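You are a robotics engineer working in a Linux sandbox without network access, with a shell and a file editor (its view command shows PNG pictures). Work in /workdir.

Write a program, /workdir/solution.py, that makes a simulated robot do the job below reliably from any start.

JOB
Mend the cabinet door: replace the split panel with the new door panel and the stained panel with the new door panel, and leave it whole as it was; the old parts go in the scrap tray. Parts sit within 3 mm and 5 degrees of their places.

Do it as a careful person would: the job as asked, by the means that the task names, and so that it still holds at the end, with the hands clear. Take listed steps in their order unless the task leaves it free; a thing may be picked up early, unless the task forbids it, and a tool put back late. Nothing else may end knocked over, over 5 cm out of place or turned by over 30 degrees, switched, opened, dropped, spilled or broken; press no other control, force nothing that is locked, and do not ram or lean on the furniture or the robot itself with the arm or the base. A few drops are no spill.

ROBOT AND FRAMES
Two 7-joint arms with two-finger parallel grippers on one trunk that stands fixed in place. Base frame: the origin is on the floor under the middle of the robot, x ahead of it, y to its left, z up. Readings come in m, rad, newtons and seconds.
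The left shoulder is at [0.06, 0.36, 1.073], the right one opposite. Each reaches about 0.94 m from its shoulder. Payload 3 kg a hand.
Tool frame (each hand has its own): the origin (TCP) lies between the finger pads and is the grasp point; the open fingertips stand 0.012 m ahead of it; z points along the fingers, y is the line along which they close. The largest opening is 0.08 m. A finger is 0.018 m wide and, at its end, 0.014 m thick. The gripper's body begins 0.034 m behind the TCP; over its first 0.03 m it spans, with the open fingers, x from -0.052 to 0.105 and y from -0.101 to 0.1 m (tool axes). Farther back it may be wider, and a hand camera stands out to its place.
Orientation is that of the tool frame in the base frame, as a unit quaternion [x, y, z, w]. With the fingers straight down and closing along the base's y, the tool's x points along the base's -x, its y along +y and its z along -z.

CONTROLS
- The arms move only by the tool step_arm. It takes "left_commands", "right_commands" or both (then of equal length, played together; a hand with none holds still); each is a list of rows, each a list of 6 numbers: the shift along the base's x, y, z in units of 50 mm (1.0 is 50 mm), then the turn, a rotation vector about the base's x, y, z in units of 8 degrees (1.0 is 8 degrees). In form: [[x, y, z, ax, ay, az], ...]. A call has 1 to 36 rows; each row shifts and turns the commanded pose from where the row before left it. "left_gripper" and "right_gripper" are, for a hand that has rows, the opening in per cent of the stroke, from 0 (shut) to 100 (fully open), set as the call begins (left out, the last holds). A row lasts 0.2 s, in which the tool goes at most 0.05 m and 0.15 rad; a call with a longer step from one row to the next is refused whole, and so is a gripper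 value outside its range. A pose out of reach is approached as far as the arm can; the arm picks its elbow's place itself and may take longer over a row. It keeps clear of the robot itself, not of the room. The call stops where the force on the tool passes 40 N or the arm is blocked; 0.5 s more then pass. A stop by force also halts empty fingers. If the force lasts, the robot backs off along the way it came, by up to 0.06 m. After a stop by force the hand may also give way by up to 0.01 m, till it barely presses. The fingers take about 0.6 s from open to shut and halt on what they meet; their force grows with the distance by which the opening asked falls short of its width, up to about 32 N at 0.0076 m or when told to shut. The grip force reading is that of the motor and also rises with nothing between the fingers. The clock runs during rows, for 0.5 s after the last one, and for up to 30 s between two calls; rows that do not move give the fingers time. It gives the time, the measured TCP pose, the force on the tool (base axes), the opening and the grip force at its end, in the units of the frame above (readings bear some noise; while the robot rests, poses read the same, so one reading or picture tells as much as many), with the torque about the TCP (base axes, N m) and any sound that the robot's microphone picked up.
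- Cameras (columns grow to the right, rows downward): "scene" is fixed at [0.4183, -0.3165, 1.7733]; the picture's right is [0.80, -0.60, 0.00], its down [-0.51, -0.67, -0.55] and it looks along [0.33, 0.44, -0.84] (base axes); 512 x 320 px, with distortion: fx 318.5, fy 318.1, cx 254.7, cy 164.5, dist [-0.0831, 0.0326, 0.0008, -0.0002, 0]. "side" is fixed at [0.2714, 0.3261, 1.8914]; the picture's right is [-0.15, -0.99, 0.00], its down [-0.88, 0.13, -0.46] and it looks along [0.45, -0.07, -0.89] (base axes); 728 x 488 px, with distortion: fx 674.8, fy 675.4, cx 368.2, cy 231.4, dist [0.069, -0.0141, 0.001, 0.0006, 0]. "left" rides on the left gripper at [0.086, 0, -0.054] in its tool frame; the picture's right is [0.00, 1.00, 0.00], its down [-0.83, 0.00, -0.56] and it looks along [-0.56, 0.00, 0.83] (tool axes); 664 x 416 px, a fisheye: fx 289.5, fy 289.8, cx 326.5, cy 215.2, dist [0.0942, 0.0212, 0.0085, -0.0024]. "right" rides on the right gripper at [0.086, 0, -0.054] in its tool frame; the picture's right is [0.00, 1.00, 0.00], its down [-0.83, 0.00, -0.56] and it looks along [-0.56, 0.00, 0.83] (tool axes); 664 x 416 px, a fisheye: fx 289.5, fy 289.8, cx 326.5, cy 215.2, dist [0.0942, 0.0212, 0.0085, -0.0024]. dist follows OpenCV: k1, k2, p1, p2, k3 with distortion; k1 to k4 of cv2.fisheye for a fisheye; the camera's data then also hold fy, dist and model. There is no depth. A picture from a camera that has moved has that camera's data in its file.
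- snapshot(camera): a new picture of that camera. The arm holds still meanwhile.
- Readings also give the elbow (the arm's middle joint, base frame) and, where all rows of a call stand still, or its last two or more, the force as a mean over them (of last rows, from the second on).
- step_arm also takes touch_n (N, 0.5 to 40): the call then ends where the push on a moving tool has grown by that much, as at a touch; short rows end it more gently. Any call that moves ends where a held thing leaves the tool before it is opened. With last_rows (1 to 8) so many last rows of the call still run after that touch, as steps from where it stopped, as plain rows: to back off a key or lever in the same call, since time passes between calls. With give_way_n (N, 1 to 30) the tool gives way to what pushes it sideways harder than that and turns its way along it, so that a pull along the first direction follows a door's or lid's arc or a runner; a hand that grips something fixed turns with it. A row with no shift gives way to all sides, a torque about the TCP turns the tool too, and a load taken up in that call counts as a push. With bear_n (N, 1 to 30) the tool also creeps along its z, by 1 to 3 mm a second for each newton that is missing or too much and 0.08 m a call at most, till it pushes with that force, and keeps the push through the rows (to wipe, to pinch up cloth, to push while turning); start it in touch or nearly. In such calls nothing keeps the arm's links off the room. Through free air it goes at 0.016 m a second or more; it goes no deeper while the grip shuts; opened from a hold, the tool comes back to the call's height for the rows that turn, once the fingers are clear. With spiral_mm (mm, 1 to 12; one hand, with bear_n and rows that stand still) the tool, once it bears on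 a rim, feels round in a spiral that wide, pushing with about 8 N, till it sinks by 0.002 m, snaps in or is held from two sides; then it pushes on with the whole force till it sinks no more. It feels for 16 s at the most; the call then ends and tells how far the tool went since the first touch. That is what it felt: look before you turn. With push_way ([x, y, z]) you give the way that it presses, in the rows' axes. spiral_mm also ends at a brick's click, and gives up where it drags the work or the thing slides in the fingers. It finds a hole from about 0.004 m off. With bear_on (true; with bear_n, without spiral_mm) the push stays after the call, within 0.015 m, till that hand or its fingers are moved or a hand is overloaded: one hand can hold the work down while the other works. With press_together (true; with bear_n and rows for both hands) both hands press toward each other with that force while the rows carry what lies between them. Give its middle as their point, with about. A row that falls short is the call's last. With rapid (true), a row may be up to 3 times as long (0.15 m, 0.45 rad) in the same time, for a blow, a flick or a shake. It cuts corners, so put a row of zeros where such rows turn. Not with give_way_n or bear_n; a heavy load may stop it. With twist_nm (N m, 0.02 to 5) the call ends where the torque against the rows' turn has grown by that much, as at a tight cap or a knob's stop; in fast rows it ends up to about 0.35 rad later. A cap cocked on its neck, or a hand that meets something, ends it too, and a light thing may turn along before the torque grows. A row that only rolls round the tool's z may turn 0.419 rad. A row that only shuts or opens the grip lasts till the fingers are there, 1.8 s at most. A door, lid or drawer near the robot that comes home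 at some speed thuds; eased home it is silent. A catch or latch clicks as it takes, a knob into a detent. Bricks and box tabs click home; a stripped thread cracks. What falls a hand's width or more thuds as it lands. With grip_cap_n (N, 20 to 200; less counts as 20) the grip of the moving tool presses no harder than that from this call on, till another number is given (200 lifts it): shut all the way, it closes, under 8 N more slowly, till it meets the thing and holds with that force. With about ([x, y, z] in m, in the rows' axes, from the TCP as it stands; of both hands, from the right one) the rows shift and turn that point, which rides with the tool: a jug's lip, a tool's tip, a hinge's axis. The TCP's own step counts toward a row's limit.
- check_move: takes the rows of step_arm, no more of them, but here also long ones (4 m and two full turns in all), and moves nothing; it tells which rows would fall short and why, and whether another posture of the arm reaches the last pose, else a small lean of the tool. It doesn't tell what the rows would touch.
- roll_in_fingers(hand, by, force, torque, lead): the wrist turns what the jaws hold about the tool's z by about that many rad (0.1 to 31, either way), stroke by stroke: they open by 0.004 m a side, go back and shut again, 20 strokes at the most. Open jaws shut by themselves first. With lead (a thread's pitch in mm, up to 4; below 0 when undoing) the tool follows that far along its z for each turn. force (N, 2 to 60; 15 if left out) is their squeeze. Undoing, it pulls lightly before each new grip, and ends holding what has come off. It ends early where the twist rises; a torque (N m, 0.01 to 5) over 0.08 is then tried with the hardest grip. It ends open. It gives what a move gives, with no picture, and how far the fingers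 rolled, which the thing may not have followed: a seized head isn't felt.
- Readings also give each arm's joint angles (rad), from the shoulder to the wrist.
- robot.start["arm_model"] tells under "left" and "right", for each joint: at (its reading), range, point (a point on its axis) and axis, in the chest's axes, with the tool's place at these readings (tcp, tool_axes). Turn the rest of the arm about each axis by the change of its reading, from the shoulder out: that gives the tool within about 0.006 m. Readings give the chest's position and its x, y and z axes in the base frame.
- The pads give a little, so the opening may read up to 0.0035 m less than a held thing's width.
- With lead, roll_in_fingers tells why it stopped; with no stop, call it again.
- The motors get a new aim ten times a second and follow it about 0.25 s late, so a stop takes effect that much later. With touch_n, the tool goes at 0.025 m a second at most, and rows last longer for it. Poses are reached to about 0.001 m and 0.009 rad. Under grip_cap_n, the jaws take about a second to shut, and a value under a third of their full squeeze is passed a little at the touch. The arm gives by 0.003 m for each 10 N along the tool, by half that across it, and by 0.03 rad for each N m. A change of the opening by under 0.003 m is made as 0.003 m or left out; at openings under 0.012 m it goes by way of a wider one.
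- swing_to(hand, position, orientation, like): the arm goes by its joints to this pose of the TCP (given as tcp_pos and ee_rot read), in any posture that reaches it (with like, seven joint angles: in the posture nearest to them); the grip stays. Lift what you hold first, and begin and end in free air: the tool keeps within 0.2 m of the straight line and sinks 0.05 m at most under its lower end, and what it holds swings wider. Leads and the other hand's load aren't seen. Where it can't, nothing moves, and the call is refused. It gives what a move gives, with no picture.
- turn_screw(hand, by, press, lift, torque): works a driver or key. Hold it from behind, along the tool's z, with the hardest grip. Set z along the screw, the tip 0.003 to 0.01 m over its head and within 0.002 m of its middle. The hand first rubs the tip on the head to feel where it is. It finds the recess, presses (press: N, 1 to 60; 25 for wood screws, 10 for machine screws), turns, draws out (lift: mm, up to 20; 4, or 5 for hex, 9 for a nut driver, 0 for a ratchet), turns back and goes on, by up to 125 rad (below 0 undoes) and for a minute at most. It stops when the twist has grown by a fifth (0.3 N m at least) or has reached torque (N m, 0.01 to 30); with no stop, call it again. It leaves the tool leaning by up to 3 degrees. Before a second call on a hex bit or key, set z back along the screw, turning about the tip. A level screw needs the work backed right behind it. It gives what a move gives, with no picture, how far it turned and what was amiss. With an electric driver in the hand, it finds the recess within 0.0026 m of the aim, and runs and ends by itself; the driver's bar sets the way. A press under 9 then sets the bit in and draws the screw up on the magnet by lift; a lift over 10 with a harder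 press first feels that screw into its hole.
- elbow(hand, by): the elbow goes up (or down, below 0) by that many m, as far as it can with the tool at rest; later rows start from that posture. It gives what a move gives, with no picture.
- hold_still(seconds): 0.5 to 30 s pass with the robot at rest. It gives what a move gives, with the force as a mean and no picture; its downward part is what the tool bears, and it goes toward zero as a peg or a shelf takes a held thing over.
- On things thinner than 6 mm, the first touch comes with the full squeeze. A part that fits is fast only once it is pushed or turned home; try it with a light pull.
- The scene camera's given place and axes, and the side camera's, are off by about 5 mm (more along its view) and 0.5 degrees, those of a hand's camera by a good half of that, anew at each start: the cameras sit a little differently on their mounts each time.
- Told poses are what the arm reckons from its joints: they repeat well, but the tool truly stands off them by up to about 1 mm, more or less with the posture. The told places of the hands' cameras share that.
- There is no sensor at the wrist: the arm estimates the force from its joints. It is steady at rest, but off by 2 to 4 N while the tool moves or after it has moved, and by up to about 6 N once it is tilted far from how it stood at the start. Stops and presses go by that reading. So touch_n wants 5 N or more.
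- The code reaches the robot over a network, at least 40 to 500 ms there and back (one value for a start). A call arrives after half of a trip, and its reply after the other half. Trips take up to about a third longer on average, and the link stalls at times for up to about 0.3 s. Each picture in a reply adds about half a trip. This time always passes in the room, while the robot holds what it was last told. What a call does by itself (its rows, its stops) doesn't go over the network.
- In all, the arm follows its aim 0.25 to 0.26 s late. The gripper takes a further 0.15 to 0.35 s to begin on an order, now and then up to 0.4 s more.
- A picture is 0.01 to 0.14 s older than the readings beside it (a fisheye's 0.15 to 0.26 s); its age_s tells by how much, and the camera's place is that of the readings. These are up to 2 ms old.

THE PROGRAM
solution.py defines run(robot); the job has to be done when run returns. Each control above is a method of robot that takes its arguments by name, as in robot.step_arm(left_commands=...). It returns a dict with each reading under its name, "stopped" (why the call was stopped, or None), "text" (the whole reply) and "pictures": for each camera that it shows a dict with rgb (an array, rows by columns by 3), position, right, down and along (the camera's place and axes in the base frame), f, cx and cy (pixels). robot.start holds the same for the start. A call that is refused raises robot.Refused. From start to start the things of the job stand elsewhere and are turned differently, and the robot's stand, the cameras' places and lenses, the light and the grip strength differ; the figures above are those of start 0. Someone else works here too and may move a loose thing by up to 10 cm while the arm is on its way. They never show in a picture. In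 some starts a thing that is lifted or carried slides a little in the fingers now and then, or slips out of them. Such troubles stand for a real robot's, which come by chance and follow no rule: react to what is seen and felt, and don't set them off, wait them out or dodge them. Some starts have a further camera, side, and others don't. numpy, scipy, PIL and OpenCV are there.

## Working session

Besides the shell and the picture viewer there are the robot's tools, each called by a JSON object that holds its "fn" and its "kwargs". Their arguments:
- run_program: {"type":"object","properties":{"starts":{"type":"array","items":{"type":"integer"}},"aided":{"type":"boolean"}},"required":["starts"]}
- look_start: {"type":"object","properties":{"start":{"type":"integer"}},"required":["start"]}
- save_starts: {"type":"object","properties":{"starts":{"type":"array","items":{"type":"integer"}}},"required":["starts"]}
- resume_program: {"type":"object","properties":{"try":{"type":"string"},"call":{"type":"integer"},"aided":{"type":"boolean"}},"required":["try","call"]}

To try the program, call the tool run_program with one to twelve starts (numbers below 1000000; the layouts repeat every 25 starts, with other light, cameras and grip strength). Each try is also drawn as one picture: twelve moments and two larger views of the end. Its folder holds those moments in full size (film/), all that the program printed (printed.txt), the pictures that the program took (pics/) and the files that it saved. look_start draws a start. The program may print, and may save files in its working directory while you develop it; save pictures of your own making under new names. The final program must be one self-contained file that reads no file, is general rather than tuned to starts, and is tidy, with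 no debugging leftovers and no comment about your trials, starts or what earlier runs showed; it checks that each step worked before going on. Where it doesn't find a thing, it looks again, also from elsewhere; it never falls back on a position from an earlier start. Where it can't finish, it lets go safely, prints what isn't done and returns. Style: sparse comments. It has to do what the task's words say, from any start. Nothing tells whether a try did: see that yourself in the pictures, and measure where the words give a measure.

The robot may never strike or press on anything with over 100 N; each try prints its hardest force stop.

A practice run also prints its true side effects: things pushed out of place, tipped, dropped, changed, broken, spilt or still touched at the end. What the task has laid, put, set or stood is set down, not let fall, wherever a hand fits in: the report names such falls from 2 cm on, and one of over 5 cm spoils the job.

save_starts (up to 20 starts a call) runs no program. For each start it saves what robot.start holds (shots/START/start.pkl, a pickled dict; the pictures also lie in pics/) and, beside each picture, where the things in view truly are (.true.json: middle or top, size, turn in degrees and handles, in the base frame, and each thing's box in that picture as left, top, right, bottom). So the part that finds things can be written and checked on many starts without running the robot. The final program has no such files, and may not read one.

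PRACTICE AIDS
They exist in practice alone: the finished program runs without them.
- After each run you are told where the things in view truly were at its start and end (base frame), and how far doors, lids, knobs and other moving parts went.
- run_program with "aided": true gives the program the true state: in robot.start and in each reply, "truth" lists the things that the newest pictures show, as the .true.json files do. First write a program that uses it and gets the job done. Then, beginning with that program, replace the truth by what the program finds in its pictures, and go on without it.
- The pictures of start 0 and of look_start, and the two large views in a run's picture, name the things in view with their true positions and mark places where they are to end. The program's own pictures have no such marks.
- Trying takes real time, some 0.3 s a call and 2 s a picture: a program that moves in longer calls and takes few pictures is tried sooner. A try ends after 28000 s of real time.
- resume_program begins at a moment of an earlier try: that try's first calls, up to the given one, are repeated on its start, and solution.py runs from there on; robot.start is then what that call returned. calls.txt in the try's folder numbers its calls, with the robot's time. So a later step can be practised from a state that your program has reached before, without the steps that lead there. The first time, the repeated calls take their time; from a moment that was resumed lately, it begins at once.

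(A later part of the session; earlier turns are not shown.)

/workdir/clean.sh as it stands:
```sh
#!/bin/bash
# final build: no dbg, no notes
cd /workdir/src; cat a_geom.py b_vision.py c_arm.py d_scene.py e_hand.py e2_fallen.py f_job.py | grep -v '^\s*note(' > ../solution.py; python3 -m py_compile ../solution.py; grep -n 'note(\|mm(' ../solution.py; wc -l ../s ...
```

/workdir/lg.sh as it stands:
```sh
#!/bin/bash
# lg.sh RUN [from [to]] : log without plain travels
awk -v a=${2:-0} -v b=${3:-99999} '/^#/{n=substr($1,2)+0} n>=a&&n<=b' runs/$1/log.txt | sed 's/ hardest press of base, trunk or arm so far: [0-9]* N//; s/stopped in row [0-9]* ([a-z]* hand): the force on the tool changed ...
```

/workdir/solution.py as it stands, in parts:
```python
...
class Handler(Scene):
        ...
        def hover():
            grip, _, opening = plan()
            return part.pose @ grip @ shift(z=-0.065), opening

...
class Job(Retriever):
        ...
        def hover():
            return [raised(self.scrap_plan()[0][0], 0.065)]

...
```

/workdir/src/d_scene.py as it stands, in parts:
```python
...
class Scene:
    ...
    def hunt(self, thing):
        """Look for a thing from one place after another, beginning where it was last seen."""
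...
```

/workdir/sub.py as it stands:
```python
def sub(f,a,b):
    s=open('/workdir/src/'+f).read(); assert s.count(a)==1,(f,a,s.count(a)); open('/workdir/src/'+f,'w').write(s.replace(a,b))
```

```bash
cd /workdir && ./lg.sh 082_start141 110 170 | cut -c1-200; cat src/d_scene.py
```

```text
#110 775s carry_low<scrap l [0.5929, 0.292, 0.8564] F [0.6, 0.2, 0.6] g 0.0081
#111 777s travel<carry_low<scrap l [0.5926, 0.1795, 0.8562] F [1.3, -0.4, 1.1] g 0.0051
locate scrap 0.04 [ 66. -24. 18. 0. 0. -0.] 0.7
match tray 0.9 1.0 0.1
locate scrap 0.04 [ 66. -24. 18. 0. 0. 0.] 0.7
gauge 0.52 [-0. 36.3 -9.2 23.3 0. 0.1]
locate scrap 0.029 [ 58. -24. 18. 0. 0. 0.] 0.7
locate scrap 0.029 [ 58. -24. 18. 0. 0. 0.] 0.7
#120 796s scrap<mend l [0.7249, -0.1454, 0.9168] F [-0.1, -1.4, 1.4] g 0.0 stopped in row 5 (left hand) the held thing left the tool
MISS scrap a part slipped out of the fingers
locate tray not in it
locate pale 3 0.42 [ 714.4 -279.5 776.2 28.6 80.4 47.4]
locate pale 4 0.48 [ 914.3 -273.1 786.7 31.5 80. 56.4]
locate pale 5 0.37 [ 723.3 -277.9 777.7 97.1 104.8 -36.8]
locate pale 6 0.32 [ 762.6 -142.5 809. -64.9 8.3 116. ]
locate pale 7 0.34 [ 759.4 -151.6 795.1 -110.3 -56.8 124.1]
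locate pale 8 0.29 [ 737. -150.4 801. -58. 38.9 101.7]
locate pale 9 0.28 [ 848.6 -328.3 753.7 21.7 102.3 -12.5]
MISS waits a part is nowhere to be seen
match tan 0.82 1.1 0.4
grip [ 0. 0. 27.5 0. 0. 0. ] 0.012 0.034
#143 992s travel<grasp<pick l [0.6674, 0.5877, 0.8686] F [0.5, -0.5, 2.0] g 0.0336
#144 995s grasp<pick<pick l [0.6673, 0.587, 0.8292] F [0.0, -0.3, 2.6] g 0.0336
#145 997s grip<grasp<pick l [0.6674, 0.5871, 0.8292] F [0.6, -0.2, 2.7] g 0.012
#146 1000s shove<pick<pick l [0.6669, 0.5869, 0.8946] F [1.0, 0.9, 0.2] g 0.012
gauge 0.84 [-0. 0.8 0.5 -0.4 -0. -0.2]
#152 1012s travel<fit_panel l [0.7095, 0.2876, 0.9848] F [-0.1, 0.6, 1.2] g 0.012
#153 1019s shove<fit_panel l [0.7096, 0.2875, 0.9545] F [1.1, 0.7, 0.5] g 0.012
#154 1026s shove<fit_panel l [0.7099, 0.2881, 0.8682] F [-0.4, 0.0, 3.5] g 0.012
feed short 1.1
#155 1027s grip<let_go<settle l [0.7098, 0.2884, 0.8673] F [1.3, 0.2, 0.7] g 0.0339
#156 1029s travel<let_go<settle l [0.7092, 0.2878, 0.9275] F [0.8, 0.0, 1.1] g 0.0339
#157 1030s travel<let_go<settle l [0.7094, 0.2876, 0.9254] F [0.1, 0.2, 1.2] g 0.0339
seated 0.79 [-0. -0. -0.7 -0.4 -0. 0. ] -0.3
match red 0.92 0.9 0.0
grip [ 0. 0. -4.5 0. 0. 0. ] 0.021 0.043
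#162 1041s travel<grasp<pick l [0.5858, 0.3049, 0.7953] F [0.9, 0.1, 0.9] g 0.0429
#163 1044s grasp<pick<pick l [0.5861, 0.305, 0.7554] F [0.0, -0.2, 0.9] g 0.0429
#164 1046s grip<grasp<pick l [0.586, 0.3049, 0.7553] F [0.0, -0.2, 1.4] g 0.021
#165 1048s shove<pick<pick l [0.586, 0.3047, 0.7901] F [0.7, 0.0, -0.1] g 0.021


# ---------------------------------------------------------------- the bench as seen

ALONG = turn("z", -90) @ DOWN
MOUNT_SPREAD = (3, 3, 4, 0.4, 0.4, 0.4)


def share(tally):
    matched, seen = np.sum(tally, 0)
    return matched / (seen + 10)


def best_fit(thing, poses, fitter, enough=1.0):
    """Fit a thing from each of some poses, and leave it where the fit scored best. Gives that score."""
    best = 0, thing.pose
    for tried, thing.pose in enumerate(poses, 1):
        best = max(best, (fitter(), thing.pose), key=lambda found: found[0])
        if best[0] > enough - 0.002 * tried:
            break
    score, thing.pose = best
    return score


class Scene:
    """What stands on the bench, kept up to date from pictures, and the moves among it."""

    def __init__(self, robot):
        self.cell = Cell(robot)
        self.arm, self.eye = self.cell.left, self.cell.right
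        self.door = np.eye(4)
        self.frame = Thing(FRAME, np.eye(4))
        self.rail = Thing(RAIL, RAIL_SEAT, self.frame)
        self.pegs = [Thing(PEG, seat, self.frame) for seat in PEG_SEATS]
        self.panels = [Thing(PANEL, seat, self.frame) for seat in PANEL_SEATS]
        self.jig = Thing(JIG, np.eye(4), self.frame)
        self.things = [self.frame, self.jig, self.rail, *self.pegs, *self.panels]
        self.tray, self.stand = Thing(TRAY, np.eye(4)), Thing(STAND, np.eye(4))
        self.spares = [Thing(PANEL, seat, self.stand) for seat in STAND_SEATS]
        self.heading = Thing([], np.eye(4))  # Turns as the rail does, whose two ends look alike.
        self.held, self.held_gap, self.blocked, self.leeway, self.blemishes = None, 0, [], 0.004, {}
        self.clutter = self.beyond = np.zeros((0, 3))

    @property
    def bench(self):
        return level(self.door) @ shift(z=TABLE_Z)

    def without(self, *things):
        return [t for t in self.things if t not in things]

    # Moving

    def room_at(self, tool, gap, ignore=()):
        """The gap between the scene and the hand at a pose."""
        return room(self.arm.body(tool, gap), self.without(self.held, *ignore) + [Thing(BENCH, self.bench)])

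    def room_for(self, part, pose):
        return room([Thing(part.solids, pose)], self.without(part))

    def clear_height(self, part, pose, margin=0.02):
        """How far a part has to rise from a pose to be clear of everything."""
        return next((z for z in np.arange(margin, 0.25, 0.005) if self.room_for(part, raised(pose, z)) > margin), 0.25)

    def porch(self, *ends):
        """A low pose close to the door, for a load on its way between the door's top and the bench in front."""
        part, (low, high) = self.held, sorted(ends, key=lambda T: T[2, 3])
        (x, y, _), (over, _, _) = (carry(inv(self.bench) @ T, part.local[:3, 3]) for T in (low, high))
        if x > -0.06 or abs(y) > 0.2 or abs(over) > 0.02 or apart(low, high)[1] > 60:
            return []
        way = (shift(*-0.035 * self.bench[:3, 0]) @ raised(high, -z)
               for z in np.arange(0, high[2, 3] - low[2, 3], 0.01))
        return list(takewhile(lambda T: self.room_at(T, self.arm.gap) > 0.016
                              and self.room_for(part, raised(T, -0.02) @ part.local) > 0.011, way))[-1:]

    def go(self, goal, opening=None):
        """Take the hand and its load to a goal, by the lowest way that is clear."""
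        for pose in self.porch(self.arm.aim, goal) if self.held else []:
            self.go(pose)
        arm, start = self.arm, self.arm.aim

        def spare(tool):
            hand = self.room_at(tool, max(arm.gap, opening or 0))
            return min(hand, self.room_for(self.held, tool @ self.held.local) - 0.01) if self.held else hand

        def clear(first, last):
            poses = arm.route(first, [last])
            between = (blend(a, b, k) for a, b in zip(poses, poses[1:])
                       for k in np.linspace(0, 1, int(np.dot(apart(a, b), (70, 0.15))) + 2))
            return all(spare(T) > min([0.015] + [gap - 0.002 + 0.2 * apart(T, end)[0] for gap, end in ends])
                       for T in between)

        path, ends = [goal], [(spare(T), T) for T in (start, goal)]
        if not clear(start, goal):
            for z in np.arange(max(start[2, 3], goal[2, 3]), max(start[2, 3], goal[2, 3], 1.12) + 0.001, 0.015):
                path = [raised(start, z - start[2, 3]), raised(goal, z - goal[2, 3]), goal]
                if clear(*path[:2]):
                    break
            if any(self.room_at(blend(path[1], goal, k), opening or arm.gap) < -0.002 for k in np.linspace(0, 1, 12)):
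                raise Miss("the hand has no clear way down")
        outwards = self.held and goal[0, 3] < start[0, 3] - 0.02  # A load goes gently towards the bench's edge.
        arrived = arm.travel(*path, opening=opening, pace=0.015 if outwards else 0.04)
        if not arrived:
            arm.back_off()
        self.check_grip()
        if not arrived:
            raise Miss("the arm did not get where it was sent")

    def realign(self, goal, opening=None):
        """Go to a goal unless the hand is about there."""
        distance, angle = apart(self.arm.aim, goal)
        if distance > 0.012 or angle > 10:
            self.go(goal, opening)

    def work_with(self, arm):
        if arm is not self.arm:
            self.go(self.arm.park, 0.08)
            self.arm, self.eye = arm, self.arm

    def check_grip(self):
        part = self.held
        if part and self.arm.gap < 0.003:
            self.lose(part)
            raise Miss("a part slipped out of the fingers")
        if part and part.solids is PANEL and self.arm.gap < 0.008 < self.held_gap:
            part.local = shift(z=0.025) @ part.local  # It has slid till it hangs by its thin rim.
            self.held_gap = self.arm.gap

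    def release(self, part, base=None):
        part.rest_on(base)
        self.heading.rest_on(None)
        self.held = None

    def lose(self, part):
        self.release(part)
        self.things = self.without(part)

    # Seeing

    def door_pairs(self, views):
        return [(v, t) for v in views for t in [self.frame] + [self.rail] * (self.rail.base is self.frame)]

    def look(self):
        """A picture from the working hand, with the door's pose refreshed from it."""
        view = self.arm.look()
        self.frame.pose = self.door
        fit(self.door_pairs([view]), {self.frame: (0.8, 0.8, 0.4, 0, 0.1, 0.1)}, self.things, (4, 3, 2))
        return view

    def look_at_front(self, y=0.0, distance=0.12):
        self.go(self.door @ shift(-distance, y, 0.16) @ turn("y", -30) @ DOWN, 0.08)
        return self.look()

    def find_door(self):
        spots = mesh((0.55, 0.91, 25), (-0.1, 0.65, 51), (0.78, 0.9, 9))
        for x, y, yaw in (0.55, 0.3, 0), (0.45, 0.15, 0), (0.45, 0.45, 0), (0.5, 0.3, -25):
            if self.arm.swing(shift(x, y, 1.08) @ turn("z", yaw) @ DOWN):
                view = self.arm.look()
                for self.frame.pose in search([view], [], DOOR_PATTERN, spots, turns(range(-30, 31, 10)),
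                                              (15, 15, 15, 0, 0, 10)):
                    tally = fit(self.door_pairs([view]), {self.frame: (15, 15, 15, 0, 0, 3)},
                                self.things, (16, 12, 8, 5, 3, 2))
                    if share(tally) > 0.55:
                        return view
        raise Trouble("the door was not found")

    def calibrate(self):
        """Fit the door and the cameras' mounts to views from several sides."""
        arm, eye = self.arm, self.eye
        eye.swing(eye.park)
        views = [self.find_door()]
        for place in (shift(-0.12, 0, 0.16) @ turn("y", -30) @ DOWN, shift(-0.05, -0.08, 0.17) @ turn("z", 70) @ DOWN,
                      shift(0, 0, 0.17) @ ALONG, shift(-0.05, 0.08, 0.17) @ turn("z", -70) @ DOWN, None):
            pairs = self.door_pairs(views) + [(views[0], finger) for finger in views[0].hands[:2]]
            tally = fit(pairs, {self.frame: (8, 8, 8, 0, 0, 2), arm.mount: MOUNT_SPREAD},
                        self.things, (14, 10, 6, 4, 3, 2))
            self.door = self.frame.pose
            if place is not None:
                self.go(self.door @ place)
                views.append(arm.look())
        note('calib', round(share(tally), 2))
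        if share(tally) < 0.6:
            raise Miss("the door does not look as it should")
        views.append(eye.look())
        fit([(views[-1], t) for t in [self.frame, self.rail] + views[-1].hands[:2]], {eye.mount: MOUNT_SPREAD},
            self.things, (16, 12, 8, 5, 3, 2))
        return views

    def riders(self, thing):
        return [thing] + [t for t in self.spares if t.base is thing]

    def match(self, thing, views, spread=(8, 8, 0.5, 0, 0, 6)):
        """Fit a thing from where it is thought to be (spread in base axes); how well its outline bears that out."""
        base, foot, riders = thing.base, Thing([], shift(*thing.pose[:3, 3])), self.riders(thing)
        thing.rest_on(foot)
        tally = fit([(v, t) for v in views for t in riders], {foot: spread},
                    self.without(*riders) + riders, (12, 8, 5, 3, 2, 2))
        thing.rest_on(base)
        return share(tally)

    def berths(self, part):
        """Poses that a dropped part may have fallen into, where its colour alone does not give it away."""
        door = self.frame.pose
        if part.solids is PEG:
            return [door @ PEG_SEATS[self.pegs.index(part)] @ shift(-out) for out in (0, 0.005, 0.01, 0.015)]
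        if part.solids is RAIL:
            return [raised(door @ RAIL_SEAT, z) for z in (0, 0.02, 0.04)]
        poses = [raised(door @ seat, z) for seat, z in product(PANEL_SEATS, (0, 0.05, 0.1))]
        poses += [self.stand.pose @ seat @ shift(y=y) for seat, y in product(STAND_SEATS, (-0.015, 0, 0.015))]
        return [pose for pose in poses
                if room([Thing(PANEL, pose)], [t for t in self.without(part) if t.solids is PANEL]) > 0]

    def recognise(self, panel, views):
        """How well the views show an old panel's own blemish where the panel is thought to be."""
        return max(resemblance(blemish(view, panel), self.blemishes[panel]) for view in views)

    def within_tray(self, panel):
        return (panel is not self.held
                and (abs(carry(inv(self.tray.pose), panel.pose[:3, 3])) < (0.06, 0.08, 0.04)).all())

    def locate(self, thing, views):
        """Search the views for a thing. False leaves its pose as it was."""
        before, others = thing.pose, self.without(*self.riders(thing))
        pattern, rotations, spread, twists = next(how for solids, *how in SEARCHES if solids is thing.solids)
        step, floor, tumbles, panel = spread[0] / 1000, self.bench[2, 3], spread[2] > 0, thing.solids is PANEL
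        spots = carry(self.bench, lattice(np.arange(BENCH_EDGE, 0.23, step), np.arange(-0.57, 0.57, step),
                                          np.arange(0.006, 0.21, step) if tumbles else 0))
        if thing.solids is PEG:
            drops = cast(np.array([0, 0, 1000]), unit(spots - [0, 0, 1000]),
                         [t for t in others if t.solids in (JIG, TRAY, STAND)])[0]
            spots[:, 2] = np.maximum(floor, 1000 - drops) + PEG_REST
        if panel:  # The search widens with each view.
            spots = spots[np.linalg.norm(spots[:, :2] - before[:2, 3], axis=1) < 0.055 * len(views)]
            spots = spots[(spots[:, 2] < floor + 0.065) | (gaps(others, spots) < 0.05)]
        bench = Thing(BENCH, self.bench)
        likely = search(views, others + [bench], pattern, spots, rotations, spread, floor, 10 if panel else 3)
        guesses = [pose @ twist for pose, twist in product(likely, twists)]
        if panel:
            guesses += [raised(pose, floor - Thing(PANEL, pose).points()[:, 2].min()) for pose in guesses]
        guesses += self.berths(thing) if thing not in (self.tray, self.stand) else []

        def fitter():
            score = self.match(thing, views, (8, 8, 8, 8, 8, 8) if tumbles else (8, 8, 0.5, 0, 0, 6))
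            if thing in self.panels and self.recognise(thing, views) < 0.88:
                score *= 0 if self.within_tray(thing) else 0.82
            mistaken = any(apart(t.pose, thing.pose)[0] < 0.01 for t in others if t.solids is thing.solids)
            sunk = tumbles and room([thing], [Thing(JIG[:1], self.jig.pose), bench]) < -0.005
            return 0 if mistaken or sunk else score

        score = best_fit(thing, guesses, fitter, 0.93 if panel else 1)
        note('locate', thing.solids[0].colour, len(views), round(score, 2), mm(thing.pose))
        found = score > (0.66 if tumbles else 0.55)
        if not found:
            thing.pose = before
        return found

    def hunt(self, thing):
        """Look for a thing from one place after another, beginning where it was last seen."""
        last = np.clip(carry(inv(self.bench), thing.pose[:3, 3])[1], -0.25, 0.3)
        self.things, views = self.without(*self.riders(thing)), []
        for x, y, yaw in [(-0.1, last, 0), (-0.08, last - 0.1, 70), (-0.05, last + 0.05, -80), (0.05, 0.8 * last, -90),
                          (-0.1, 0.28, 0), (0.03, 0.3, -90), (-0.1, 0, 0), (0.03, -0.12, -90), (-0.1, -0.28, 0)]:
            self.go(self.bench @ shift(x, y, 0.3) @ turn("z", yaw) @ DOWN, None if self.held else 0.08)
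            views.append(self.look())
            if (len(views) > 2 or thing.solids not in (RAIL, PANEL)) and self.locate(thing, views):
                self.things += self.riders(thing)
                return self.map_clutter(views)
        raise Trouble("a part is nowhere to be seen")

    def map_clutter(self, views):
        """Note where the bench ends, and where something unknown stands on it."""
        ahead, across = np.arange(BENCH_EDGE + 0.02, 0.4, 0.015), np.arange(-0.8, 0.8, 0.015)
        spots = carry(self.bench, lattice(ahead, across, 0)).reshape(len(ahead), len(across), 3)
        exposed, bare = np.zeros((2, *spots.shape[:2]), bool)
        for view in views:
            pixels = view.project(spots)
            u, v = np.moveaxis(np.clip(pixels.round(), 0, view.size - 1).astype(int), -1, 0)
            exposed |= view.covers(pixels) & np.isinf(minimum_filter(view.backdrop(self.things)[0], 7)[v // 3, u // 3])
            bare |= view.covers(pixels) & (view.map("bench")[v, u] > 0.3)
        beyond = bare.sum(0) < 0.25 * exposed.sum(0)
        self.beyond = spots[:, beyond].reshape(-1, 3)
        self.clutter = np.concatenate([spots[exposed & ~bare & ~beyond] + [0, 0, z] for z in (0.006, 0.04, 0.08)])

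    def find(self, thing):
        if thing not in self.things:
            self.hunt(thing)

    def approach(self, thing, hover):
        """Go to the pose and opening that hover() gives, till a picture from there confirms the thing."""
        for _ in range(4):
            before = thing.pose
            self.go(*hover())
            view = self.look()
            score = 1 if thing is self.frame else self.match(thing, [view])
            distance, angle = apart(before, thing.pose)
            note('match', thing.solids[0].colour, round(score, 2), round(distance * 1000, 1), round(angle, 1))
            if score < 0.58:
                self.hunt(thing)
            elif distance < 0.008 and angle < 9:
                self.realign(*hover())
                return view
        raise Miss("a part does not stay where it was seen")

    def survey(self, attempt):
        """Find the door, the stand and the tray."""
        self.things = self.without(self.tray, *self.riders(self.stand))
        views = self.calibrate()
        self.go(self.bench @ shift(-0.05, 0.29, 0.29) @ DOWN)
        above_stand = self.look()
        for thing, seen_in, side in ((self.stand, [views[0], above_stand], 0.3),
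                                     (self.tray, [views[0], views[3], views[-1]], -0.35)):
            thing.pose = self.bench @ shift(y=side)
            if self.locate(thing, seen_in):
                self.things += self.riders(thing)
            self.find(thing)

    def gauge(self, views):
        """Measure how the held part sits in the fingers; how well the last view bears that out."""
        part, start, tool = self.held, self.held.pose, self.arm.pose
        if part.solids is PEG:
            spread, guesses = (3, 0.4, 3, 0, 6, 0.7), lattice(0, (0, 0.003), (0, -12, 12))
        else:
            pinched = abs(part.local[1, :3]) > 0.7
            spread = np.r_[np.where(pinched, 0.3, 6), np.where(pinched, 5, 0.4)]
            guesses = lattice(np.linspace(-0.056, 0.056, 9), (0, 0.01, -0.01, 0.02), (0, -8, 8, -20, 20, -35, 35))
        poses = [tool @ shift(aside, 0, out) @ turn("y", tip) @ inv(tool) @ start
                 for aside, out, tip in sorted(guesses, key=lambda g: np.dot(abs(g), (1, 0.5, 0.001)))]
        pairs, reaches = [(view, part) for view in views], (7, 5, 3, 2, 2)
        score = best_fit(part, poses, lambda: share(fit(pairs, {part: spread}, self.things, reaches)[-1:]), 0.75)
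        note('gauge', round(score, 2), mm(inv(start) @ part.pose))
        if score < 0.4:
            part.pose = start
        return score >= 0.4

    def inspect(self, attempt):
        """Measure the held part against the door, with the other hand's camera in front. True if it was made out."""
        _, along, height = carry(inv(self.door), self.held.pose[:3, 3])
        y, yaw = (-0.28, 50) if on_its_side(self.arm.pose) else (-0.12 if along > -0.05 else along - 0.17, 25)
        place = shift(-0.18, y - 0.03 * (attempt % 2), height + 0.115) @ turn("z", yaw) @ turn("y", -35) @ DOWN
        self.eye.travel(level(self.door) @ place)
        views = [self.look(), self.eye.look()]
        self.eye.travel(self.eye.park)
        self.arm.update()
        self.check_grip()
        self.arm.pose = views[0].tool
        fit([(views[1], t) for t in [self.frame] + views[1].hands[:2]],
            {self.eye.mount: (1.5, 1.5, 1.5, 0.3, 0.3, 0.3)}, self.things)
        return self.gauge(views)
```

```bash
cd /workdir && python3 - <<'E'
from sub import sub
sub('d_scene.py', '''        """Go to the pose and opening that hover() gives, till a picture from there confirms the thing."""
        for _ in range(4):
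''', '''        """Go to the pose and opening that hover() gives, till a picture from there confirms the thing."""
        least = 0.58
        for _ in range(4):
''')
sub('d_scene.py', '''            if score < 0.58:
                self.hunt(thing)
            elif distance''', '''            if score < least:
                self.hunt(thing)
                least = 0.45
            elif distance''')
E
./clean.sh; mkdir -p bak/v5d; cp src/*.py bak/v5d/; cp solution.py bak/v5d/final_solution.py; awk 'length>120' solution.py; cat evds.sh; nproc; ls ds | wc -l
```

```text
1892 ../solution.py
#!/bin/bash
# evds.sh OUT files...
o=$1; shift; echo "$@" | tr ' ' '\n' | OMP_NUM_THREADS=1 OPENBLAS_NUM_THREADS=1 xargs -n 6 -P 2 python3 evds.py > $o 2>&1; sort -o $o $o
2
137
```

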